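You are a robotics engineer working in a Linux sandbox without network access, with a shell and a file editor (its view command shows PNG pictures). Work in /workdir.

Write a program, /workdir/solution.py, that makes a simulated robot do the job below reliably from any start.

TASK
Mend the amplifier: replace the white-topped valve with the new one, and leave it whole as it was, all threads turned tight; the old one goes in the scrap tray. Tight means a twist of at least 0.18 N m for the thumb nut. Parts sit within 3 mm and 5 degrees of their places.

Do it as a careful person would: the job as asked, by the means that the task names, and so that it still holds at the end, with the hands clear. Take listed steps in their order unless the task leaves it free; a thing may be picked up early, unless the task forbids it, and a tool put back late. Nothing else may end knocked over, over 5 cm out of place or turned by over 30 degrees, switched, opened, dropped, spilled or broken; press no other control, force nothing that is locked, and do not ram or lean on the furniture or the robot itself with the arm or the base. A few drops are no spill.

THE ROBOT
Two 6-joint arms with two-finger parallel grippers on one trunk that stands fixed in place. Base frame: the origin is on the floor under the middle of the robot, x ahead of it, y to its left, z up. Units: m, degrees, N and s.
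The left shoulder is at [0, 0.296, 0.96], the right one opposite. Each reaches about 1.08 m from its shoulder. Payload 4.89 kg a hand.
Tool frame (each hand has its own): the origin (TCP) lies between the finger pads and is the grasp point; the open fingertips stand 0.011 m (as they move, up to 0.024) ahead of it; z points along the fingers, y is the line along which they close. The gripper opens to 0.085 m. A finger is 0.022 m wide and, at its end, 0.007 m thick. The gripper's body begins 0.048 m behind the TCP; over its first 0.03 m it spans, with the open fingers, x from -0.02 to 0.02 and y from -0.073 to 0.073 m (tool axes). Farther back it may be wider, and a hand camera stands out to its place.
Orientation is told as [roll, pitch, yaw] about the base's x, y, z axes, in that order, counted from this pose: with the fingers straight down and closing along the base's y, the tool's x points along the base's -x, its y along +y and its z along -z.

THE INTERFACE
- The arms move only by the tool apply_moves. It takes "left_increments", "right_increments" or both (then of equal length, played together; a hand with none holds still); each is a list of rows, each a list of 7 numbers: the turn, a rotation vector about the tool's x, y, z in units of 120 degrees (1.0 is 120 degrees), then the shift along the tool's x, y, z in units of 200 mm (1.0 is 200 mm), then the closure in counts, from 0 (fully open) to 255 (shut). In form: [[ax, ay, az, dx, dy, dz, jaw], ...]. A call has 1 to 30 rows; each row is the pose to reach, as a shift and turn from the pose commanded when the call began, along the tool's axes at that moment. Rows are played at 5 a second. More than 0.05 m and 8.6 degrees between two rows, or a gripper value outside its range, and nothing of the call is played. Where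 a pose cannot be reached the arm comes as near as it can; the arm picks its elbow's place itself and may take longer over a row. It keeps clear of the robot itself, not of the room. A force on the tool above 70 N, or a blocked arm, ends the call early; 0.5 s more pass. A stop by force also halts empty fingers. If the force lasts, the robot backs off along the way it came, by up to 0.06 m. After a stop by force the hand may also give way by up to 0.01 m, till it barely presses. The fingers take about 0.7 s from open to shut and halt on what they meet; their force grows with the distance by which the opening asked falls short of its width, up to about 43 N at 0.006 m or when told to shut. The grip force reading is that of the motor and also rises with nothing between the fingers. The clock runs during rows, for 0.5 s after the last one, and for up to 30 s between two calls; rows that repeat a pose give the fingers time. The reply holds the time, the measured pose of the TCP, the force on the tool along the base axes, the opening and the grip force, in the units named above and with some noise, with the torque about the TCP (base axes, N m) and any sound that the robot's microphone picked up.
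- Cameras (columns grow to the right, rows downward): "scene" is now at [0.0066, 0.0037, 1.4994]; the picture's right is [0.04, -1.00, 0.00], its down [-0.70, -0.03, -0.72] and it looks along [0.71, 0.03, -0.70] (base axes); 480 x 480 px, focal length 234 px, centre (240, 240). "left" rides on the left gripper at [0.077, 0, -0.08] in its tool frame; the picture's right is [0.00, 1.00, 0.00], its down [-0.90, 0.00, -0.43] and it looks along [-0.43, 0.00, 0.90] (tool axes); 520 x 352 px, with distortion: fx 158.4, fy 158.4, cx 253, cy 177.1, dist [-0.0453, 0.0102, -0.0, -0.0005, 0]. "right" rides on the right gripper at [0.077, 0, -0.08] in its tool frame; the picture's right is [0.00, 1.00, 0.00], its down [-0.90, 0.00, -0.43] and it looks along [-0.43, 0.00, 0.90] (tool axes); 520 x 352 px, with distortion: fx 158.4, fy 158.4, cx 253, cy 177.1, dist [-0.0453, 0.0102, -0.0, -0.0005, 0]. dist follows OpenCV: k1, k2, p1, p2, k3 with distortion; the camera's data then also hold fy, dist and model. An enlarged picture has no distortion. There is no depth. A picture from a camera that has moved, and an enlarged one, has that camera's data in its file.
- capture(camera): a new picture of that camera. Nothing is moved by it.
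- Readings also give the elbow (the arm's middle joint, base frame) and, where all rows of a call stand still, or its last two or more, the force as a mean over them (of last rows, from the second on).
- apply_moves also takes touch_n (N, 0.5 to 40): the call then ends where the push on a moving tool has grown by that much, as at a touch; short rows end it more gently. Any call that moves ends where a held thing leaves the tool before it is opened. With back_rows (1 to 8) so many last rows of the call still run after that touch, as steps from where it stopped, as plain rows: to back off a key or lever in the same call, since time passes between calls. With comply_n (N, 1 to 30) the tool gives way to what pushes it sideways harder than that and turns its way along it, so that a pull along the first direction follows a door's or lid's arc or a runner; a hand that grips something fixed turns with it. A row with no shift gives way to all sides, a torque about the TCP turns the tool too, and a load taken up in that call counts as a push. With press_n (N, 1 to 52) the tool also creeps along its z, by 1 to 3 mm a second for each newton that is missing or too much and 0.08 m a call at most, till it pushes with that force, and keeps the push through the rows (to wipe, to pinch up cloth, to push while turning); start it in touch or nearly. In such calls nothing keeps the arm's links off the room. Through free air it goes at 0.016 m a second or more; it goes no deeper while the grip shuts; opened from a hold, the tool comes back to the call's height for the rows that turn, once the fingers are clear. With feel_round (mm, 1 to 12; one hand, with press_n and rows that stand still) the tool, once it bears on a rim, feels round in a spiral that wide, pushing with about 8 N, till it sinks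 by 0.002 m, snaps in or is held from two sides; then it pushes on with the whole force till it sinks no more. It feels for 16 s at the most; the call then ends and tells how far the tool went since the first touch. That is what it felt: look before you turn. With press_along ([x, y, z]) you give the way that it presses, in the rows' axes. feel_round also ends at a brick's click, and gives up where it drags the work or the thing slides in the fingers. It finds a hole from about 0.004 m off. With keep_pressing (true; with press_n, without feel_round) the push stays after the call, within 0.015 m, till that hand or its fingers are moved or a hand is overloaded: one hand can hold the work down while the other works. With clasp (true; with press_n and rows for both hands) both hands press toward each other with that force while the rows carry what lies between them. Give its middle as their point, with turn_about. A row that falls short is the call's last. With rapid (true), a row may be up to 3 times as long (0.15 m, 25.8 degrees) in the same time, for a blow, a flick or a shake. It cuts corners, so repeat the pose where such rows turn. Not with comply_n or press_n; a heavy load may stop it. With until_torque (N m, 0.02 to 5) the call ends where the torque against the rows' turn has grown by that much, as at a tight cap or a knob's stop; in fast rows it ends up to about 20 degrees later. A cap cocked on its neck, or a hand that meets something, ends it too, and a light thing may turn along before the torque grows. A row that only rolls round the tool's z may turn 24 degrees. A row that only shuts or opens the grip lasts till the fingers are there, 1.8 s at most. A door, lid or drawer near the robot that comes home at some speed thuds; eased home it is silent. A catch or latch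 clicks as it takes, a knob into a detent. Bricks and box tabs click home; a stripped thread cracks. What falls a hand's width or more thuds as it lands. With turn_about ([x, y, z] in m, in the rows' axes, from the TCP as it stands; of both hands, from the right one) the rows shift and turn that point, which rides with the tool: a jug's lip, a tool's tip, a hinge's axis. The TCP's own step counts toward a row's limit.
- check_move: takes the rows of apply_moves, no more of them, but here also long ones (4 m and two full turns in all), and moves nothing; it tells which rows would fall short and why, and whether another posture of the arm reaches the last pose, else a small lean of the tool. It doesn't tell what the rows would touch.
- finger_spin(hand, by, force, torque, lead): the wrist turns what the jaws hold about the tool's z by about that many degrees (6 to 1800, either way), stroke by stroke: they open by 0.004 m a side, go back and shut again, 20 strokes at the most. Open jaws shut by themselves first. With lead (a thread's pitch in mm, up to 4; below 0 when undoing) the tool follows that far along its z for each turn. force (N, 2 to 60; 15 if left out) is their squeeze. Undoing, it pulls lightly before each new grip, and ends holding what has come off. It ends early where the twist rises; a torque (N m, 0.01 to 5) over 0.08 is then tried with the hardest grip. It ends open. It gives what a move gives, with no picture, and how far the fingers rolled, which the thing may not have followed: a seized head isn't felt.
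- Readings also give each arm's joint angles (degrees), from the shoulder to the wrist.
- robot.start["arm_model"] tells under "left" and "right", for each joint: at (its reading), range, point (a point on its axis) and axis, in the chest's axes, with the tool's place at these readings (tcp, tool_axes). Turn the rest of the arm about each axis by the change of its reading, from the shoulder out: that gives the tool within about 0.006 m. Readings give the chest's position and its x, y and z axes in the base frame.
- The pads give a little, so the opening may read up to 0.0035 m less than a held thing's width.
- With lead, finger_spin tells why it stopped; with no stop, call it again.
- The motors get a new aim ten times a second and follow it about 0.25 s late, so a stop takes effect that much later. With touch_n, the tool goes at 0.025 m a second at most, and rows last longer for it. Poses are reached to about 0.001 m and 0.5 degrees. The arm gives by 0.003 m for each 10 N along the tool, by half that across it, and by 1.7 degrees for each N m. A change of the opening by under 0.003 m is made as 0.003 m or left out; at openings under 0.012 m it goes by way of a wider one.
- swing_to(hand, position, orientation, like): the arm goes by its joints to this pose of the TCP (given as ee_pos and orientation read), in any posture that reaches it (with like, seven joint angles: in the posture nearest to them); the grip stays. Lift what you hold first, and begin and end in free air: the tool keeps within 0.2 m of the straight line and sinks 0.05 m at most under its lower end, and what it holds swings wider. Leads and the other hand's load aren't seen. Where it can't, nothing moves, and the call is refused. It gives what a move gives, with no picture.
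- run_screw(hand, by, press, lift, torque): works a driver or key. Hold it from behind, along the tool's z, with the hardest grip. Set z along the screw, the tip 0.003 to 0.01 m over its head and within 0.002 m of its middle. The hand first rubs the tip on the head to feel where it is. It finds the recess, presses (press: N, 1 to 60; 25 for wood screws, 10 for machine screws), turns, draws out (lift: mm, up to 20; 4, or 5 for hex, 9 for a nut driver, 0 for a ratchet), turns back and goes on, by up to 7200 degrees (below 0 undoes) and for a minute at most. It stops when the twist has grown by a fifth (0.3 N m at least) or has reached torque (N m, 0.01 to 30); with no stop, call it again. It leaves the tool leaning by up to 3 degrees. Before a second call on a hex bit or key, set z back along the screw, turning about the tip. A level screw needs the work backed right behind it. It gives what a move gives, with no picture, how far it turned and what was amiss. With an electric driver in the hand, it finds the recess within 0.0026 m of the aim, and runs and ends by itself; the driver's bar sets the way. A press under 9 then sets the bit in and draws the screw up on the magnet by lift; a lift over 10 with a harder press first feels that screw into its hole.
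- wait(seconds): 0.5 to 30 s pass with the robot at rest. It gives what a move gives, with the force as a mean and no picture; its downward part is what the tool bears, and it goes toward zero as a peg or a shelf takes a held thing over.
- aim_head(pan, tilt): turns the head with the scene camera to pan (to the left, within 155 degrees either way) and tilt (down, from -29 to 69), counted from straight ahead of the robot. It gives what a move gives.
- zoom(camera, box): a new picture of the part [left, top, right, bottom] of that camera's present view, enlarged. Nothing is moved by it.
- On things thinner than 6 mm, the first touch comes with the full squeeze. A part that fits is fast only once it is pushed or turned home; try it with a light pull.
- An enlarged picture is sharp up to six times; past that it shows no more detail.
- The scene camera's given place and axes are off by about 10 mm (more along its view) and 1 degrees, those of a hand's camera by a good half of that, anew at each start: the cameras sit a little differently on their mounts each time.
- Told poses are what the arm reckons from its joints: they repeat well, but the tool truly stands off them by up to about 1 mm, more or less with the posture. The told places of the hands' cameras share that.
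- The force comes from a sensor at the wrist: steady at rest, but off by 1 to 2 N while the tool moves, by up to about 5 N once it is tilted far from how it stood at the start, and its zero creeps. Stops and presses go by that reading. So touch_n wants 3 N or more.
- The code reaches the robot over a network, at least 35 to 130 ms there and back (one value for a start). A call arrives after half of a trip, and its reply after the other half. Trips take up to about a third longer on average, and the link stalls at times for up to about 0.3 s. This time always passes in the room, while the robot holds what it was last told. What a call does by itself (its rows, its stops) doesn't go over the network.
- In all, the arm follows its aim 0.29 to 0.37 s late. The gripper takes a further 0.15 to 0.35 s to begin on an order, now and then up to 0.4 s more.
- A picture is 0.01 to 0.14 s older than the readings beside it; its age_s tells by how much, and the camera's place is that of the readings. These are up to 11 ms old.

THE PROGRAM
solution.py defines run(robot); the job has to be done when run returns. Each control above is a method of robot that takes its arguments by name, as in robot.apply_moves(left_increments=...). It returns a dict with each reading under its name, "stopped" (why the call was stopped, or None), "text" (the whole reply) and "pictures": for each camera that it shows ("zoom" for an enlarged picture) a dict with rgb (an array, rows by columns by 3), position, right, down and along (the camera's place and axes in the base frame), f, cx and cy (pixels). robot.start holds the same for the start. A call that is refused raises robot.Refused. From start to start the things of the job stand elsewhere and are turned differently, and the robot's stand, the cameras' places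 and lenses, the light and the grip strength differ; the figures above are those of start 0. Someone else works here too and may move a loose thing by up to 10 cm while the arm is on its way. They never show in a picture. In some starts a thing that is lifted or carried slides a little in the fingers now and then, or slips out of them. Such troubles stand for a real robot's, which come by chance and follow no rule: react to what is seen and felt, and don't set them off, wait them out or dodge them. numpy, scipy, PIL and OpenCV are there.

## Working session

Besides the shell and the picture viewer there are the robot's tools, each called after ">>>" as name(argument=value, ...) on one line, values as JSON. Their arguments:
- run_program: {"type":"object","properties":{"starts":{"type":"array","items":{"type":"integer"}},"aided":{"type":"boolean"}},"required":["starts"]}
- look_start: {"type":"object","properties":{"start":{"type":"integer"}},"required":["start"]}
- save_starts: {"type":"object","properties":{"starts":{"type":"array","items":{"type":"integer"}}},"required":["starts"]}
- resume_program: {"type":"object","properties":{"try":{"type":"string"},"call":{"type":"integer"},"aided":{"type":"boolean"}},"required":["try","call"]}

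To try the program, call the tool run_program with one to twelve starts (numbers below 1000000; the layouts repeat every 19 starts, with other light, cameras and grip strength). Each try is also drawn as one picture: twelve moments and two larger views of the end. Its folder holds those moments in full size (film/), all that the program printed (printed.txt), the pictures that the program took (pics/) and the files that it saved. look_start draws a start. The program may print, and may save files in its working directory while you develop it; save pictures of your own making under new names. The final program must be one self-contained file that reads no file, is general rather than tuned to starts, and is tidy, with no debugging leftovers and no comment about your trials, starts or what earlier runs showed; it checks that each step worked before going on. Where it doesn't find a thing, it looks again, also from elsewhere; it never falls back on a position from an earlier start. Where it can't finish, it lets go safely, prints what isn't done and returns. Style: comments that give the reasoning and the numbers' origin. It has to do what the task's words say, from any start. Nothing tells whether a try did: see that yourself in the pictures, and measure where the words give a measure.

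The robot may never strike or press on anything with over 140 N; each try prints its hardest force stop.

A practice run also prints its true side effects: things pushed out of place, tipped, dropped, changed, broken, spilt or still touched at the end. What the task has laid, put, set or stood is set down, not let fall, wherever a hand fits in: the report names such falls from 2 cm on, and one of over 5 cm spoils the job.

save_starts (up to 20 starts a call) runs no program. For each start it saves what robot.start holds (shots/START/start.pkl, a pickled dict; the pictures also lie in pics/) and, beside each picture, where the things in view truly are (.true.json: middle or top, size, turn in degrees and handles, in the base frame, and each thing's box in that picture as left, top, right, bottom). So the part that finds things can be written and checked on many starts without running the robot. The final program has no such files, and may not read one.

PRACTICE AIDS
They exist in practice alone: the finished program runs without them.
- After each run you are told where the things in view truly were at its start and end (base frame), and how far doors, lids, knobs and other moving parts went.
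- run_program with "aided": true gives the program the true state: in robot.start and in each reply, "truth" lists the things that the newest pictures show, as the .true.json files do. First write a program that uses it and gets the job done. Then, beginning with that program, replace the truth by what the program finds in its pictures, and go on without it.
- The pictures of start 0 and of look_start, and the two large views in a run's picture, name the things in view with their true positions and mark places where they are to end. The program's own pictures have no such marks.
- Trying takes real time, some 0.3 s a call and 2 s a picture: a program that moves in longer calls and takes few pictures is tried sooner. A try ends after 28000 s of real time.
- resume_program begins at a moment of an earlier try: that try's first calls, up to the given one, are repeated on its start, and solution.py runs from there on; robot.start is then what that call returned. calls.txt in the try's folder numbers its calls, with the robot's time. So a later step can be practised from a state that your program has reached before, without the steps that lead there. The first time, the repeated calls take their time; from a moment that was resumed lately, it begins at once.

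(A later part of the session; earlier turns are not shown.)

```bash
cd /workdir; ls runs; ls runs/013_start1 | head -30; wc runs/013_start*/printed.txt; cut -c1-220 runs/013_start1/printed.txt | head -150
```

```text
002_start1
003_start0
004_start0
005_start0
006_start0
007_start0
008_start0
009_start0
010_start0
011_start0
012_start0
013_start1
013_start4
013_start7
calls.txt
film
film.png
log.pkl
pics
printed.txt
solution.py
   93  1804 11122 runs/013_start1/printed.txt
   66  1029  6365 runs/013_start4/printed.txt
   92  1764 10984 runs/013_start7/printed.txt
  251  4597 28471 total
hand right
cage top 29.0 r [0.6122, -0.1725, 1.0135] [0.0, -0.2, -2.9] F [-0.3, -0.7, 1.3] T [0.11, -0.03, 0.0] gap 0.042 0.1
open     31.8 r [0.6121, -0.1724, 1.0165] [-0.2, 0.3, -143.9] F [-1.3, -0.1, 0.1] T [0.02, -0.17, 0.0] gap 0.042 0.0
shut     33.9 r [0.6112, -0.1711, 1.0167] [-0.3, 0.0, -143.8] F [-2.5, 2.1, -0.2] T [0.22, 0.01, -0.03] gap 0.0255 22.1
loosen   34.7 r [0.6112, -0.1712, 1.0167] [-0.2, 0.3, -140.0] F [-2.7, 2.1, 0.1] T [0.1, 0.1, -0.06] gap 0.0255 21.8
loosen   35.5 r [0.6112, -0.1712, 1.0167] [-0.2, 0.1, -135.9] F [-2.5, 2.5, -0.1] T [0.09, 0.0, -0.05] gap 0.0255 22.4
loosen   36.4 r [0.6113, -0.1712, 1.0166] [-0.3, 0.2, -131.9] F [-2.8, 1.9, 0.1] T [0.12, -0.05, -0.03] gap 0.0255 21.9
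loosen   37.2 r [0.6113, -0.1712, 1.0166] [-0.2, 0.2, -127.9] F [-3.2, 2.0, 0.6] T [0.15, -0.08, -0.03] gap 0.0255 21.7
loosen   38.0 r [0.6113, -0.1712, 1.0166] [-0.3, 0.2, -123.8] F [-2.7, 2.1, -0.7] T [0.08, -0.05, -0.04] gap 0.0255 21.6
turned   41.3 r [0.6112, -0.1709, 1.0169] [-0.2, -0.2, 166.3] F [-2.9, 2.0, 0.1] T [0.11, -0.04, -0.03] gap 0.0255 21.5
pull     42.3 r [0.6112, -0.1709, 1.0169] [-0.3, -0.2, 166.3] F [-2.1, 2.7, -4.4] T [0.09, -0.05, -0.02] gap 0.0255 21.6
open     47.9 r [0.612, -0.1719, 1.0175] [-0.1, -0.1, -143.8] F [0.0, -0.1, 0.1] T [0.01, -0.02, 0.0] gap 0.0367 0.1
shut     49.8 r [0.6114, -0.1708, 1.0175] [0.1, 0.3, -143.8] F [-3.3, 2.7, 0.3] T [0.06, -0.05, -0.02] gap 0.026 22.2
turned   53.3 r [0.6115, -0.1708, 1.018] [-0.2, -0.2, 166.6] F [-3.0, 2.6, 0.1] T [0.07, -0.08, -0.04] gap 0.026 21.8
pull     54.3 r [0.6115, -0.1708, 1.018] [-0.3, -0.2, 166.6] F [0.9, 3.2, -4.4] T [0.07, -0.07, -0.04] gap 0.026 22.2
open     59.8 r [0.612, -0.172, 1.0186] [0.1, 0.2, -144.0] F [0.1, -0.7, 0.3] T [0.11, 0.02, -0.01] gap 0.0356 0.1
shut     61.1 r [0.6111, -0.1709, 1.0188] [-0.1, 0.2, -143.9] F [-1.9, 2.3, 0.8] T [0.1, 0.03, -0.01] gap 0.026 26.3
turned   64.5 r [0.6115, -0.1708, 1.0194] [-0.2, -0.2, 166.1] F [-3.5, 1.7, 0.4] T [0.16, -0.02, -0.03] gap 0.026 22.0
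pull     65.5 r [0.6115, -0.1708, 1.0194] [-0.2, -0.3, 166.1] F [-3.1, 2.3, -3.9] T [0.16, -0.09, -0.01] gap 0.026 22.4
open     71.5 r [0.6116, -0.1722, 1.0192] [0.0, 0.2, -143.9] F [-0.6, 0.2, 0.2] T [-0.04, -0.09, -0.01] gap 0.0356 0.1
shut     73.5 r [0.611, -0.1712, 1.0192] [-0.3, 0.2, -143.8] F [-3.3, 2.4, -0.2] T [0.05, -0.08, 0.02] gap 0.0255 21.4
turned   77.0 r [0.6114, -0.1708, 1.0193] [-0.1, -0.1, 166.4] F [0.5, 3.0, 0.2] T [-0.01, -0.08, -0.03] gap 0.0241 20.9
pull     78.0 r [0.6114, -0.1709, 1.0193] [-0.1, -0.2, 166.5] F [-2.5, 3.2, -3.8] T [0.03, -0.11, -0.04] gap 0.0241 21.1
open     83.5 r [0.6122, -0.1721, 1.02] [0.0, 0.0, -144.0] F [-0.5, -0.4, 0.2] T [0.06, -0.08, -0.01] gap 0.0361 0.0
shut     85.0 r [0.6112, -0.171, 1.0197] [-0.2, 0.0, -144.0] F [-3.1, 1.9, 0.5] T [0.18, -0.12, -0.03] gap 0.0241 18.7
turned   88.4 r [0.6113, -0.1707, 1.0204] [-0.2, -0.1, 166.1] F [-3.0, 2.7, 1.1] T [-0.01, 0.11, -0.05] gap 0.0241 18.3
pull     89.4 r [0.6113, -0.1708, 1.0204] [-0.2, -0.1, 166.1] F [-2.0, 3.3, -3.7] T [0.0, 0.07, -0.02] gap 0.0241 18.5
open     95.0 r [0.6115, -0.1719, 1.0207] [-0.1, 0.2, -143.8] F [0.2, -0.9, 0.2] T [0.13, 0.03, -0.01] gap 0.0364 0.0
shut     96.4 r [0.6112, -0.1712, 1.0209] [-0.2, 0.2, -143.7] F [-1.7, 1.1, 0.1] T [0.21, 0.03, -0.01] gap 0.0241 18.8
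turned   99.8 r [0.6113, -0.1708, 1.0214] [-0.2, 0.0, 166.1] F [-3.4, 2.3, 0.2] T [0.09, 0.1, -0.03] gap 0.0241 18.8
pull     100.9 r [0.6113, -0.1708, 1.0214] [-0.2, 0.0, 166.1] F [-2.6, 2.5, -4.0] T [0.13, 0.06, -0.03] gap 0.0241 18.2
open     106.8 r [0.6119, -0.1719, 1.022] [0.0, 0.2, -143.9] F [-0.3, -0.5, -0.4] T [0.07, -0.04, -0.01] gap 0.0364 0.0
shut     108.1 r [0.6114, -0.1712, 1.0223] [-0.2, 0.1, -143.9] F [-3.2, 1.5, -0.3] T [0.14, -0.04, -0.03] gap 0.0249 21.8
turned   111.5 r [0.6113, -0.171, 1.0234] [-0.3, -0.1, 166.3] F [-1.1, 1.5, 0.0] T [0.19, 0.01, -0.01] gap 0.0241 20.0
pull     112.5 r [0.6115, -0.171, 1.0239] [-0.3, -0.3, 166.4] F [-2.8, 2.8, -0.7] T [0.15, 0.04, 0.0] gap 0.0241 19.7
nut down 120.3 r [0.6422, -0.3719, 0.8761] [0.1, 0.3, 166.3] F [-0.2, -0.8, 1.2] T [0.13, -0.03, -0.01] gap 0.0241 20.2
{'name': 'thumb nut', 'centre': [0.643, -0.373, 0.857], 'size': [0.026, 0.026, 0.014], 'yaw': -82.0, 'tilt': 0, 'foot_top_z': [0.85, 0.864]}
cage grip 133.6 r [0.612, -0.1721, 0.9929] [0.3, 0.0, 87.1] F [-0.9, -1.0, 2.2] T [0.02, -0.05, -0.03] gap 0.056 29.5
cage down 144.4 r [0.642, -0.492, 0.9382] [0.3, -0.1, 89.8] F [0.1, -0.2, -1.8] T [0.01, 0.01, 0.01] gap 0.056 29.3
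{'name': 'valve cage', 'centre': [0.642, -0.491, 0.893], 'size': [0.156, 0.056, 0.086], 'yaw': -90.0, 'tilt': 0, 'foot_top_z': [0.85, 0.936]}
at old   164.0 l [0.6086, -0.1267, 0.963] [0.1, -34.9, -17.7] F [-2.0, 0.2, 2.3] T [0.05, -0.03, 0.05] gap 0.0445 0.0
grip     166.3 l [0.6086, -0.1269, 0.963] [0.1, -34.9, -17.9] F [-1.7, 0.4, 2.0] T [0.02, -0.02, -0.11] gap 0.0297 21.8
  >> ['heard: pop']
pulled   169.0 l [0.6083, -0.1274, 0.9935] [0.3, -35.2, -18.1] F [-1.6, 0.1, 0.6] T [0.03, -0.09, 0.03] gap 0.0297 21.6
tray yaw 6.0 [-174.0, -159.0, -149.0, 161.0]
in tray  180.5 l [0.5944, 0.2388, 0.8777] [0.0, 52.1, -174.2] F [-1.1, 0.8, 1.4] T [-0.13, 0.03, -0.09] gap 0.0291 21.9
{'name': 'white-topped valve', 'centre': [0.619, 0.242, 0.87], 'size': [0.032, 0.032, 0.092], 'yaw': 95.0, 'tilt': 91, 'foot_top_z': [0.849, 0.89]}
grip new 197.5 l [0.6005, 0.1247, 0.93] [0.0, -34.9, 3.2] F [-1.2, 0.6, 1.1] T [-0.12, -0.04, -0.06] gap 0.0291 21.6
above    204.0 l [0.6082, -0.1278, 0.9833] [-0.1, -35.1, -17.0] F [-1.5, 0.2, 0.9] T [0.03, -0.04, 0.04] gap 0.0291 21.9
{'name': 'new valve', 'centre': [0.614, -0.129, 0.955], 'size': [0.032, 0.032, 0.092], 'yaw': -94.0, 'tilt': 0, 'foot_top_z': [0.909, 1.002]}
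touch    205.9 l [0.6085, -0.1271, 0.9769] [-0.1, -35.1, -17.1] F [-0.9, 0.2, 2.3] T [0.05, 0.06, 0.03] gap 0.0291 21.7
  >> ['heard: snap']
pressed  209.4 l [0.6084, -0.127, 0.9645] [-0.2, -36.1, -16.6] F [-2.3, 1.5, 22.9] T [0.17, -0.04, 0.18] gap 0.0291 21.8
{'name': 'new valve', 'centre': [0.614, -0.129, 0.937], 'size': [0.032, 0.032, 0.092], 'yaw': -93.0, 'tilt': 0, 'foot_top_z': [0.891, 0.983]}
cage grip 231.3 r [0.6419, -0.4909, 0.9376] [-0.1, -0.2, 89.6] F [0.2, -0.8, 0.4] T [-0.16, -0.02, -0.04] gap 0.056 29.3
{'name': 'valve cage', 'centre': [0.612, -0.174, 0.975], 'size': [0.156, 0.056, 0.086], 'yaw': -93.0, 'tilt': 0, 'foot_top_z': [0.932, 1.018]}
touch    244.9 r [0.612, -0.1725, 0.9929] [-0.1, -0.2, 87.3] F [0.1, 0.0, -1.7] T [0.08, 0.01, -0.01] gap 0.056 28.9
pressed  247.6 r [0.612, -0.1723, 0.9926] [-0.1, -0.1, 87.3] F [-1.4, 2.1, 6.2] T [0.0, -0.05, -0.03] gap 0.056 29.4
{'name': 'valve cage', 'centre': [0.613, -0.173, 0.948], 'size': [0.156, 0.056, 0.086], 'yaw': -93.0, 'tilt': 0, 'foot_top_z': [0.905, 0.991]}
{'name': 'valve cage', 'centre': [0.613, -0.173, 0.948], 'size': [0.156, 0.056, 0.086], 'yaw': -93.0, 'tilt': 0, 'foot_top_z': [0.905, 0.991]}
above    269.2 r [0.6114, -0.1711, 1.0309] [0.0, 0.0, -2.8] F [0.4, -0.9, 0.0] T [0.14, 0.05, 0.0] gap 0.0252 21.7
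touch    271.6 r [0.6116, -0.1708, 1.0219] [0.0, -0.1, -2.9] F [-0.7, -0.3, 0.4] T [0.08, -0.06, -0.02] gap 0.0252 21.4
{'name': 'thumb nut', 'centre': [0.612, -0.172, 1.004], 'size': [0.026, 0.026, 0.014], 'yaw': -80.0, 'tilt': 0, 'foot_top_z': [0.997, 1.011]}
press    273.6 r [0.6116, -0.1708, 1.0218] [0.0, -0.1, -2.9] F [-0.6, -0.7, 4.9] T [0.08, -0.02, -0.03] gap 0.0252 21.5
back     275.9 r [0.6115, -0.1709, 1.0179] [0.1, 0.0, 166.4] F [-0.2, -0.5, 0.1] T [0.11, -0.05, -0.04] gap 0.0241 18.1
{'name': 'thumb nut', 'centre': [0.612, -0.172, 1.004], 'size': [0.026, 0.026, 0.014], 'yaw': -82.0, 'tilt': 0, 'foot_top_z': [0.997, 1.011]}
fwd      279.7 r [0.6114, -0.1708, 1.0171] [0.1, 0.0, -143.7] F [-0.4, -0.4, 3.4] T [0.05, -0.04, 0.01] gap 0.0241 17.4
{'name': 'thumb nut', 'centre': [0.612, -0.172, 1.003], 'size': [0.026, 0.026, 0.014], 'yaw': -32.0, 'tilt': 0, 'foot_top_z': [0.996, 1.01]}
pull     281.0 r [0.6114, -0.1708, 1.0171] [0.0, -0.1, -143.5] F [-0.2, -0.1, -5.1] T [0.06, -0.06, -0.05] gap 0.0241 17.6
shut     287.7 r [0.6116, -0.1709, 1.017] [0.1, 0.2, 166.6] F [-0.5, -0.9, 0.3] T [0.14, -0.09, 0.0] gap 0.0241 17.1
turned   291.6 r [0.6116, -0.1708, 1.016] [0.0, 0.1, -143.4] F [0.0, -0.4, 0.5] T [0.04, -0.04, 0.01] gap 0.0241 18.3
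shut     297.7 r [0.6114, -0.171, 1.0163] [0.0, 0.2, 166.5] F [0.1, -1.0, -0.6] T [0.13, 0.02, -0.02] gap 0.0249 18.4
turned   302.3 r [0.6112, -0.1708, 1.0156] [0.3, 0.1, -143.5] F [-0.3, -0.5, 0.8] T [0.12, 0.04, 0.01] gap 0.0249 17.3
shut     308.7 r [0.6114, -0.1709, 1.0156] [0.0, 0.1, 166.5] F [-0.2, -0.6, -0.2] T [0.06, -0.04, -0.01] gap 0.0252 18.0
turned   313.8 r [0.6114, -0.1708, 1.0154] [0.0, 0.0, -143.8] F [0.1, -0.8, 3.9] T [0.11, -0.02, 0.04] gap 0.0244 17.3
shut     319.9 r [0.6114, -0.171, 1.0154] [-0.1, 0.3, 166.6] F [-0.4, -0.4, 3.3] T [0.04, -0.06, -0.01] gap 0.0252 16.9
  >> ['stopped in row 3 (right hand): the torque grew by the amount asked; the commanded pose is now the measured one']
turned   321.4 r [0.6114, -0.1713, 1.0154] [0.0, 0.2, 112.8] F [0.2, -1.0, 0.9] T [0.12, -0.06, -0.04] gap 0.0241 14.6
regrip   325.1 r [0.6111, -0.1712, 1.0155] [0.0, 0.2, 71.4] F [-0.8, -0.1, 0.4] T [0.05, 0.05, -0.02] gap 0.0241 17.9
tighten  326.0 r [0.6111, -0.1712, 1.0155] [0.0, 0.2, 68.6] F [-0.4, -0.7, 0.3] T [0.11, -0.03, 0.0] gap 0.0241 17.7
tighten  326.8 r [0.6111, -0.1712, 1.0155] [0.0, 0.2, 65.5] F [-0.2, -1.2, 0.4] T [0.17, -0.03, 0.0] gap 0.0241 18.0
tighten  327.7 r [0.611, -0.1712, 1.0155] [0.0, 0.2, 62.6] F [-0.2, -0.8, 0.3] T [0.11, -0.04, 0.01] gap 0.0241 17.6
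tighten  328.5 r [0.611, -0.1712, 1.0155] [0.0, 0.2, 59.5] F [-0.2, 0.3, 0.0] T [-0.05, -0.03, 0.0] gap 0.0241 18.0
tighten  329.3 r [0.611, -0.1712, 1.0154] [0.0, 0.2, 56.7] F [-0.1, 0.0, 0.1] T [-0.01, -0.01, 0.0] gap 0.0241 17.9
tighten  330.2 r [0.611, -0.1712, 1.0154] [0.0, 0.2, 53.7] F [0.1, -0.4, 0.3] T [0.07, 0.01, 0.0] gap 0.0241 17.7
tighten  331.0 r [0.611, -0.1712, 1.0154] [0.0, 0.2, 50.5] F [-0.1, -1.3, -0.6] T [0.18, -0.02, 0.02] gap 0.0241 17.2
tighten  331.9 r [0.611, -0.1711, 1.0154] [0.0, 0.2, 47.6] F [0.0, -0.3, 0.3] T [0.06, -0.01, 0.01] gap 0.0241 17.8
tighten  332.7 r [0.611, -0.1711, 1.0154] [0.0, 0.2, 44.8] F [0.0, -0.1, -0.5] T [0.01, 0.0, 0.02] gap 0.0241 18.0
tighten  333.5 r [0.6109, -0.1711, 1.0154] [0.0, 0.2, 41.6] F [0.3, -0.9, -0.2] T [0.15, 0.04, 0.0] gap 0.0241 17.7
tighten  334.4 r [0.6109, -0.1711, 1.0154] [0.0, 0.2, 38.4] F [0.8, -0.2, 0.0] T [0.07, 0.11, 0.01] gap 0.0241 18.1
tighten  335.2 r [0.6109, -0.1711, 1.0154] [0.0, 0.2, 35.8] F [0.0, -0.5, -0.1] T [0.08, 0.01, 0.01] gap 0.0241 17.4
{'name': 'thumb nut', 'centre': [0.612, -0.172, 1.0], 'size': [0.026, 0.026, 0.014], 'yaw': 12.0, 'tilt': 0, 'foot_top_z': [0.993, 1.007]}
{'valve cage': ([0.612, -0.171, 0.948], -93.0, 0), 'brown output valve': ([0.61, -0.215, 0.934], -93.0, 0), 'new valve': ([0.614, -0.129, 0.937], -93.0, 0), 'thumb nut': ([0.612, -0.172, 1.0], 12.0, 0), 'white-topped val
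```

```bash
cd /workdir; cut -c1-200 runs/013_start7/printed.txt | sed -n '1,12p;30,92p'; cat mont.py
```

```text
hand right
cage top 29.0 r [0.7136, -0.1816, 1.014] [0.3, 0.1, -30.1] F [-0.8, -0.5, 0.5] T [0.05, -0.06, -0.01] gap 0.0416 0.3
open     31.8 r [0.7129, -0.1816, 1.0169] [-0.1, 0.3, -146.4] F [1.0, -0.5, -0.1] T [0.07, 0.15, -0.01] gap 0.0416 0.1
shut     33.7 r [0.713, -0.1811, 1.0172] [-0.1, 0.3, -145.9] F [0.2, 0.5, 0.0] T [-0.01, 0.04, 0.05] gap 0.0244 21.6
loosen   34.6 r [0.7132, -0.1814, 1.0172] [-0.1, 0.3, -142.4] F [-0.1, 1.1, 0.0] T [-0.15, -0.02, -0.05] gap 0.0244 21.4
loosen   35.5 r [0.7132, -0.1814, 1.0172] [-0.1, 0.3, -138.3] F [0.2, 0.2, 0.0] T [-0.04, 0.02, -0.04] gap 0.0244 20.4
loosen   36.4 r [0.7132, -0.1814, 1.0172] [-0.1, 0.3, -134.3] F [0.4, 0.3, 0.0] T [-0.08, 0.07, -0.03] gap 0.0244 21.3
loosen   37.3 r [0.7132, -0.1814, 1.0172] [-0.1, 0.3, -130.3] F [0.3, -0.6, 0.3] T [0.08, 0.05, -0.02] gap 0.0244 21.3
loosen   38.2 r [0.7132, -0.1814, 1.0172] [-0.1, 0.3, -126.2] F [-0.1, -0.4, -0.4] T [0.06, 0.01, -0.03] gap 0.0244 21.6
turned   41.6 r [0.713, -0.1814, 1.0177] [-0.1, -0.1, 163.9] F [1.2, 1.2, 0.4] T [-0.19, 0.14, 0.01] gap 0.0241 20.6
pull     42.7 r [0.713, -0.1814, 1.0177] [-0.1, -0.1, 163.8] F [0.1, 1.4, -4.7] T [-0.16, 0.05, 0.02] gap 0.0241 20.4
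open     48.5 r [0.7132, -0.1818, 1.0177] [-0.1, 0.4, -146.3] F [-0.5, 0.3, 0.0] T [-0.04, -0.07, -0.02] gap 0.0363 0.1
turned   103.4 r [0.7128, -0.1813, 1.0215] [-0.1, 0.0, 164.0] F [0.9, 3.8, 0.0] T [-0.12, -0.02, -0.04] gap 0.0241 21.2
pull     104.5 r [0.7128, -0.1813, 1.0215] [-0.1, 0.0, 163.8] F [-0.4, 1.3, -2.7] T [-0.13, -0.05, 0.01] gap 0.0241 21.1
open     111.9 r [0.7132, -0.1821, 1.0219] [-0.1, 0.3, -146.2] F [0.6, -0.2, -0.3] T [0.04, 0.09, -0.01] gap 0.036 0.0
shut     113.2 r [0.7128, -0.1814, 1.022] [-0.3, 0.3, -146.1] F [0.0, 0.3, -0.5] T [0.03, 0.01, -0.04] gap 0.0248 24.6
turned   116.8 r [0.7128, -0.1813, 1.0224] [-0.1, 0.1, 164.2] F [0.1, 0.3, -0.1] T [-0.04, 0.07, -0.04] gap 0.0241 23.4
pull     117.8 r [0.7128, -0.1812, 1.0244] [-0.1, 0.1, 164.0] F [-0.3, 0.1, -1.2] T [0.01, -0.05, -0.04] gap 0.0241 23.4
nut down 126.3 r [0.7424, -0.3815, 0.8754] [-0.2, -0.2, 164.0] F [-1.2, -0.2, 0.8] T [0.07, -0.13, -0.02] gap 0.0241 23.3
{'name': 'thumb nut', 'centre': [0.742, -0.382, 0.857], 'size': [0.026, 0.026, 0.014], 'yaw': -86.0, 'tilt': 0, 'foot_top_z': [0.85, 0.864]}
cage grip 140.9 r [0.7138, -0.1818, 0.9932] [-0.2, 0.1, 59.9] F [-1.0, 0.4, 0.5] T [0.25, -0.3, 0.02] gap 0.0561 36.2
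cage down 151.9 r [0.7433, -0.5013, 0.9392] [0.2, -0.3, 90.2] F [-0.2, -0.5, -2.0] T [0.07, -0.01, -0.03] gap 0.0561 36.6
{'name': 'valve cage', 'centre': [0.743, -0.502, 0.893], 'size': [0.156, 0.056, 0.086], 'yaw': -90.0, 'tilt': 0, 'foot_top_z': [0.85, 0.936]}
at old   175.5 l [0.7308, -0.1414, 0.9626] [-0.1, -34.7, -45.1] F [-1.1, 0.4, 0.0] T [-0.07, -0.1, 0.08] gap 0.0439 0.0
grip     177.4 l [0.7308, -0.1413, 0.9626] [0.0, -34.7, -45.1] F [-1.5, 0.3, -0.1] T [-0.04, -0.13, 0.1] gap 0.029 28.9
  >> ['heard: pop']
pulled   180.3 l [0.731, -0.1412, 0.9923] [0.0, -34.7, -45.1] F [-0.5, -0.2, -1.3] T [-0.06, -0.09, 0.07] gap 0.029 29.5
tray yaw 27.0 [-153.0, -138.0, -128.0]
in tray  191.1 l [0.7373, 0.2268, 0.8779] [-0.1, 52.4, -153.3] F [-1.9, 0.8, 1.3] T [-0.1, -0.04, -0.16] gap 0.029 29.2
{'name': 'white-topped valve', 'centre': [0.759, 0.239, 0.87], 'size': [0.032, 0.032, 0.092], 'yaw': 116.0, 'tilt': 91, 'foot_top_z': [0.849, 0.891]}
grip new 207.5 l [0.7962, 0.0935, 0.9299] [-0.2, -35.1, -24.7] F [-0.8, -0.3, 0.1] T [0.01, -0.07, 0.1] gap 0.029 28.8
above    214.8 l [0.7317, -0.141, 0.9801] [0.2, -34.8, -45.3] F [-0.4, -0.8, -0.3] T [0.06, -0.03, 0.1] gap 0.029 28.6
{'name': 'new valve', 'centre': [0.735, -0.145, 0.954], 'size': [0.032, 0.032, 0.092], 'yaw': -120.0, 'tilt': 0, 'foot_top_z': [0.908, 1.0]}
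touch    216.8 l [0.7307, -0.1415, 0.9749] [0.1, -34.8, -45.2] F [-0.8, -0.2, -0.1] T [-0.09, 0.0, 0.07] gap 0.029 28.4
  >> ['heard: snap']
pressed  220.3 l [0.7305, -0.1406, 0.9626] [-0.1, -35.6, -45.0] F [-4.3, 0.6, 23.3] T [-0.11, 0.18, 0.17] gap 0.029 29.0
{'name': 'new valve', 'centre': [0.735, -0.145, 0.937], 'size': [0.032, 0.032, 0.092], 'yaw': -120.0, 'tilt': 0, 'foot_top_z': [0.891, 0.983]}
cage grip 242.5 r [0.7433, -0.5023, 0.9376] [0.0, -0.2, 90.1] F [-0.4, 0.0, -0.2] T [0.01, -0.06, 0.0] gap 0.0485 0.1
LOST cage
{'name': 'valve cage', 'centre': [0.661, -0.47, 0.893], 'size': [0.156, 0.056, 0.086], 'yaw': -90.0, 'tilt': 0, 'foot_top_z': [0.85, 0.936]}
cage grip 260.3 r [0.6613, -0.4704, 0.9383] [0.1, 0.0, 90.3] F [-1.9, 0.0, 1.8] T [-0.41, -0.13, -0.09] gap 0.0561 36.2
{'name': 'valve cage', 'centre': [0.714, -0.182, 0.975], 'size': [0.156, 0.056, 0.086], 'yaw': -120.0, 'tilt': 0, 'foot_top_z': [0.932, 1.018]}
touch    274.1 r [0.7122, -0.1812, 0.9933] [-0.1, -0.1, 60.1] F [0.0, 0.2, -1.1] T [-0.03, -0.01, -0.03] gap 0.0561 36.5
pressed  276.8 r [0.7122, -0.1813, 0.9932] [0.0, -0.2, 60.1] F [-0.9, -0.3, 5.3] T [0.3, -0.09, 0.05] gap 0.0561 36.6
{'name': 'valve cage', 'centre': [0.713, -0.181, 0.948], 'size': [0.156, 0.056, 0.086], 'yaw': -120.0, 'tilt': 0, 'foot_top_z': [0.905, 0.991]}
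{'name': 'valve cage', 'centre': [0.713, -0.182, 0.948], 'size': [0.156, 0.056, 0.086], 'yaw': -120.0, 'tilt': 0, 'foot_top_z': [0.905, 0.991]}
above    299.5 r [0.7129, -0.1807, 1.0325] [-0.1, -0.3, -30.1] F [-0.1, 0.2, -0.6] T [-0.01, -0.01, -0.01] gap 0.0251 29.0
touch    302.1 r [0.7125, -0.1812, 1.0223] [-0.1, -0.3, -30.1] F [0.2, 0.4, 0.4] T [-0.05, 0.03, -0.02] gap 0.0251 28.7
{'name': 'thumb nut', 'centre': [0.713, -0.182, 1.004], 'size': [0.026, 0.026, 0.014], 'yaw': -88.0, 'tilt': 0, 'foot_top_z': [0.997, 1.011]}
press    304.2 r [0.7125, -0.1812, 1.0223] [0.0, -0.3, -30.0] F [-0.2, 0.2, 5.1] T [-0.05, 0.03, -0.02] gap 0.0251 27.8
back     308.0 r [0.7131, -0.1811, 1.0177] [0.0, -0.1, 164.2] F [0.0, 0.4, -0.2] T [-0.04, -0.01, -0.04] gap 0.0241 21.7
{'name': 'thumb nut', 'centre': [0.713, -0.182, 1.004], 'size': [0.026, 0.026, 0.014], 'yaw': -84.0, 'tilt': 0, 'foot_top_z': [0.997, 1.011]}
fwd      311.9 r [0.7128, -0.181, 1.0168] [0.1, 0.1, -146.3] F [-0.2, 0.0, 2.8] T [-0.03, -0.02, 0.0] gap 0.0241 21.9
{'name': 'thumb nut', 'centre': [0.713, -0.182, 1.003], 'size': [0.026, 0.026, 0.014], 'yaw': -35.0, 'tilt': 0, 'foot_top_z': [0.996, 1.01]}
pull     313.4 r [0.7129, -0.181, 1.0168] [0.0, 0.0, -146.1] F [-0.7, 0.4, -5.4] T [-0.05, -0.11, -0.05] gap 0.0241 21.7
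shut     320.6 r [0.7127, -0.1811, 1.0169] [0.2, 0.2, 164.1] F [-0.2, -0.1, 0.0] T [0.0, -0.01, -0.02] gap 0.0241 18.3
turned   324.6 r [0.713, -0.1813, 1.0159] [-0.2, -0.1, -145.8] F [-0.4, 0.8, -0.3] T [-0.11, -0.06, -0.01] gap 0.0241 18.1
shut     330.5 r [0.7131, -0.1814, 1.0157] [0.0, 0.0, 164.2] F [-0.1, 0.8, 0.1] T [-0.18, 0.02, 0.01] gap 0.0248 17.6
  >> ['stopped in row 6 (right hand): the torque grew by the amount asked; the commanded pose is now the measured one']
turned   332.7 r [0.7128, -0.1814, 1.0156] [-0.1, 0.0, 44.2] F [0.2, -0.3, 0.3] T [0.05, 0.05, -0.07] gap 0.0241 17.8
regrip   337.2 r [0.7129, -0.1814, 1.0158] [-0.1, 0.0, 69.1] F [-0.2, 0.7, -0.7] T [-0.1, -0.01, -0.03] gap 0.0257 32.2
tighten  338.1 r [0.7128, -0.1814, 1.0158] [-0.1, 0.0, 66.3] F [0.2, 0.0, -0.9] T [-0.01, 0.04, -0.01] gap 0.0257 32.9
tighten  339.0 r [0.7128, -0.1814, 1.0158] [-0.1, 0.0, 63.0] F [0.5, -0.2, -0.4] T [0.02, 0.08, 0.01] gap 0.0257 32.4
tighten  339.9 r [0.7128, -0.1814, 1.0158] [-0.1, 0.0, 60.0] F [-0.4, 0.2, -0.8] T [-0.02, -0.05, -0.01] gap 0.0257 32.3
tighten  340.9 r [0.7128, -0.1814, 1.0158] [-0.1, -0.1, 57.3] F [-0.4, -0.6, -0.4] T [0.07, -0.04, -0.01] gap 0.0257 32.4
tighten  341.8 r [0.7128, -0.1814, 1.0157] [-0.1, -0.1, 54.4] F [0.2, -0.2, 0.6] T [0.03, 0.06, 0.0] gap 0.0257 32.6
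tighten  342.7 r [0.7128, -0.1813, 1.0157] [-0.1, -0.1, 51.2] F [-0.5, 0.2, 0.4] T [-0.02, -0.07, 0.0] gap 0.0257 32.1
tighten  343.6 r [0.7128, -0.1813, 1.0157] [-0.1, -0.1, 48.3] F [-0.3, -0.3, 0.3] T [0.04, -0.04, -0.02] gap 0.0257 33.0
tighten  344.5 r [0.7128, -0.1813, 1.0157] [-0.1, -0.1, 45.3] F [-0.6, -0.4, 0.4] T [0.05, -0.07, 0.01] gap 0.0257 32.2
tighten  345.5 r [0.7128, -0.1813, 1.0157] [-0.1, -0.1, 42.3] F [0.1, -0.3, 0.3] T [0.04, 0.04, 0.0] gap 0.0257 32.0
tighten  346.4 r [0.7128, -0.1813, 1.0157] [-0.1, -0.1, 39.4] F [-0.4, 0.0, 0.2] T [0.02, -0.05, 0.0] gap 0.0257 32.9
tighten  347.3 r [0.7128, -0.1813, 1.0157] [-0.1, -0.1, 36.1] F [-0.2, 0.1, 0.0] T [0.02, -0.01, 0.01] gap 0.0257 32.6
tighten  348.2 r [0.7128, -0.1813, 1.0157] [0.0, -0.1, 33.1] F [-0.1, 0.1, 0.2] T [-0.01, 0.0, 0.0] gap 0.0257 32.7
{'name': 'thumb nut', 'centre': [0.713, -0.182, 1.002], 'size': [0.026, 0.026, 0.014], 'yaw': -147.0, 'tilt': 0, 'foot_top_z': [0.995, 1.009]}
{'valve cage': ([0.713, -0.181, 0.948], -120.0, 0), 'brown output valve': ([0.692, -0.22, 0.934], -120.0, 0), 'new valve': ([0.734, -0.145, 0.937], -120.0, 0), 'thumb nut': ([0.713, -0.182, 1.002], -1
import sys
from PIL import Image, ImageDraw
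out=sys.argv[1]; cols=int(sys.argv[2]); fs=sys.argv[3:]
ims=[Image.open(f).convert('RGB') for f in fs]
w=max(i.width for i in ims); h=max(i.height for i in ims)
W=Image.new('RGB',(w*cols,h*((len(ims)+cols-1)//cols)))
for k,(im,f) in enumerate(zip(ims,fs)):
    ImageDraw.Draw(im).text((2,2),'/'.join(f.split('/')[-3:]),fill=(255,255,0))
    W.paste(im,((k%cols)*w,(k//cols)*h))
W.save(out)
```

```bash
cd /workdir; cat > dump.py <<'E'
import pickle,cv2,sys,numpy as np
def load(run):
    L=pickle.load(open(f'/workdir/runs/{run}/log.pkl','rb'))
    for e in L: e['pic']['rgb']=cv2.imdecode(e['pic']['rgb'],1)
    return L
def sheet(ims,out,cols,labels=None,scale=1):
    h=max(i.shape[0] for i in ims); w=max(i.shape[1] for i in ims)
    rows=(len(ims)+cols-1)//cols
    S=np.zeros((rows*h,cols*w,3),np.uint8)
    for k,i in enumerate(ims):
        r,c=divmod(k,cols); S[r*h:r*h+i.shape[0],c*w:c*w+i.shape[1]]=i
        if labels: cv2.putText(S,str(labels[k]),(c*w+4,r*h+16),0,0.55,(0,255,0),1,cv2.LINE_AA)
    if scale!=1: S=cv2.resize(S,None,fx=scale,fy=scale,interpolation=cv2.INTER_AREA)
    cv2.imwrite(out,S[...,::-1])
if __name__=='__main__':
    L=load(sys.argv[1]); tags=sys.argv[3:]
    E=[e for e in L if not tags or e['tag'] in tags]
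    sheet([e['pic']['rgb'] for e in E],'v/'+sys.argv[2]+'.png',3,[e['tag'] for e in E])
E
python3 dump.py 013_start1 a amp0 amp1 amp2 amp3 fingers wide bench fingers_wood nut_hover nut_at nut_held nut_parked
```

```text
(no output)
```

View /workdir/v/a.png

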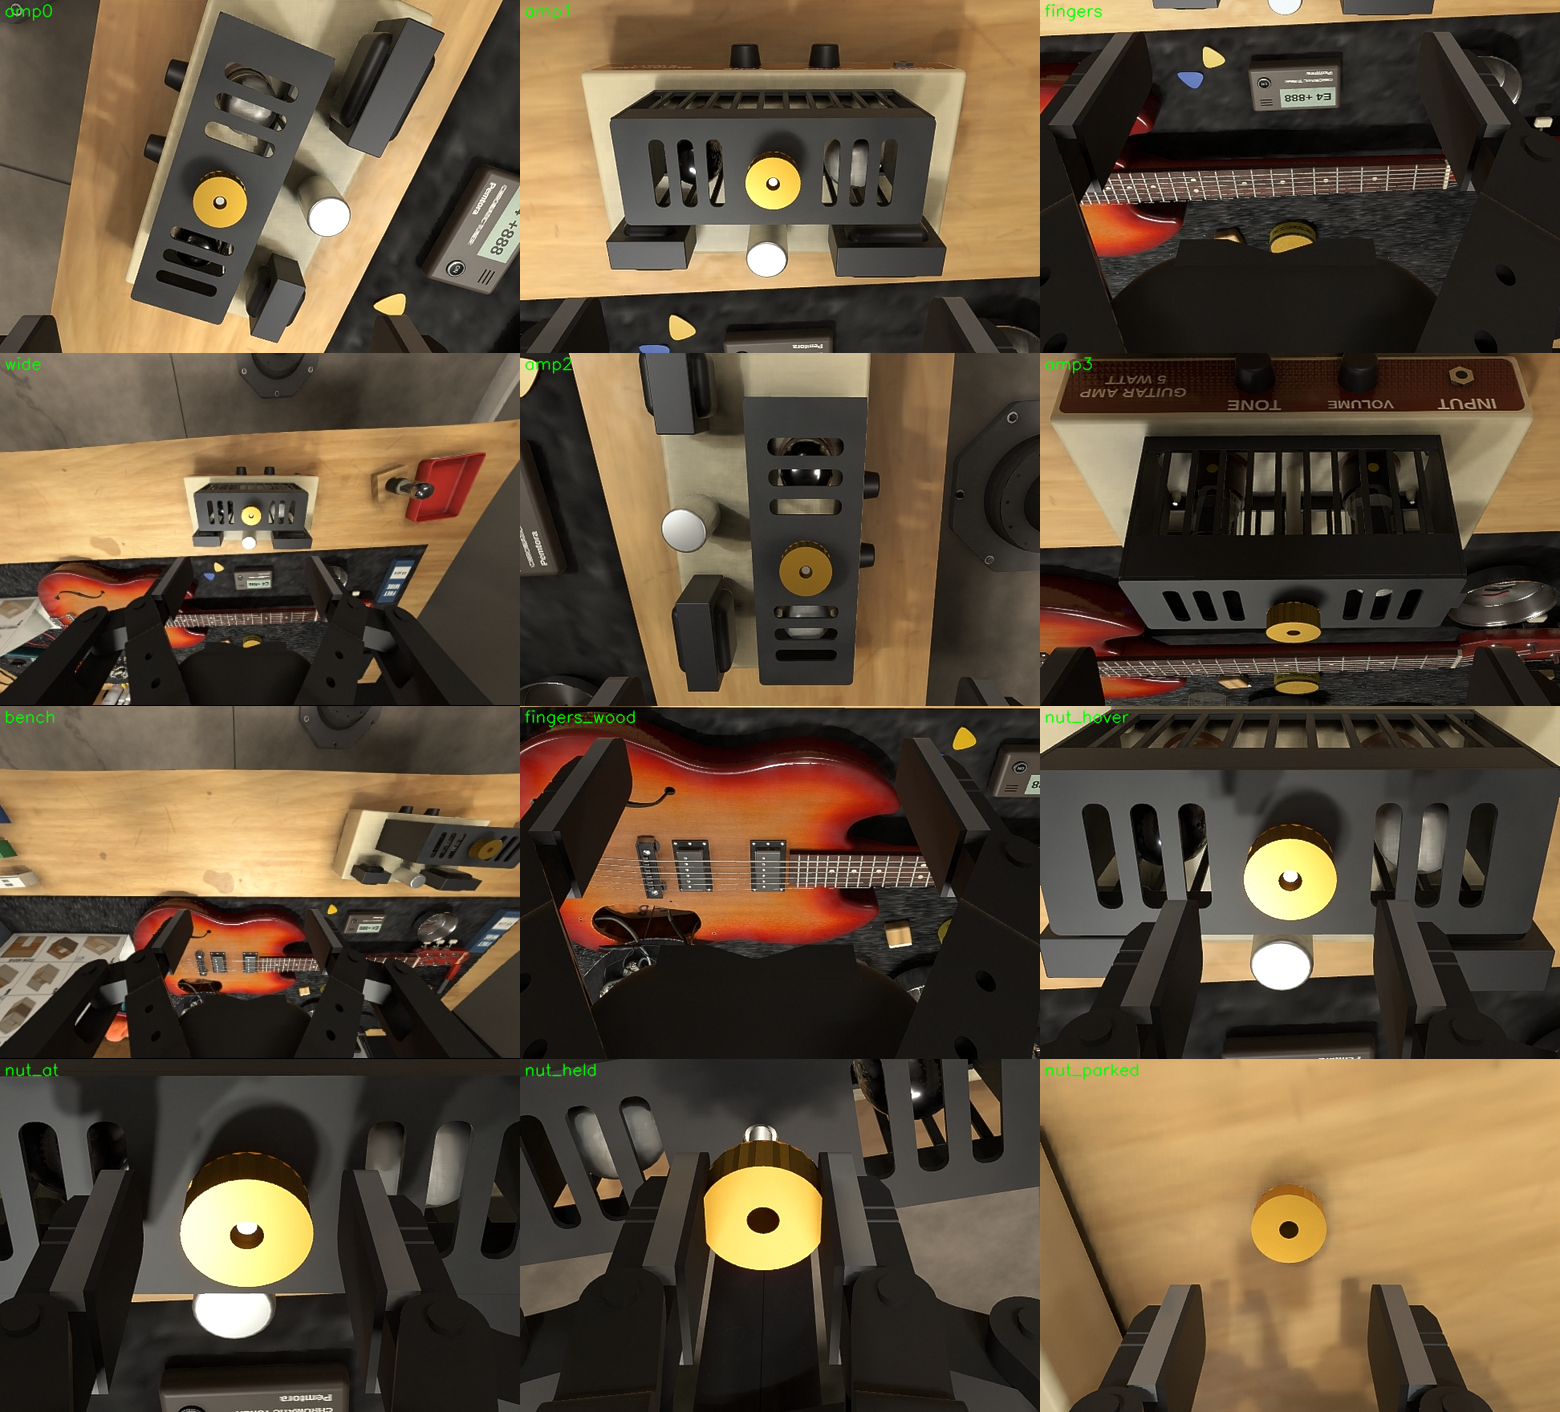

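```bash
cd /workdir; python3 dump.py 013_start7 a cage_hover cage_grip cage_up cage_parked open0 open1 open2 fingersV old_hover old_grip old_held tray_held; python3 dump.py 013_start7 b tray_after new_far new_hover new_held new_over new_above new_in new_done open_top cage_over cage_low cage_in
```

```text
(no output)
```

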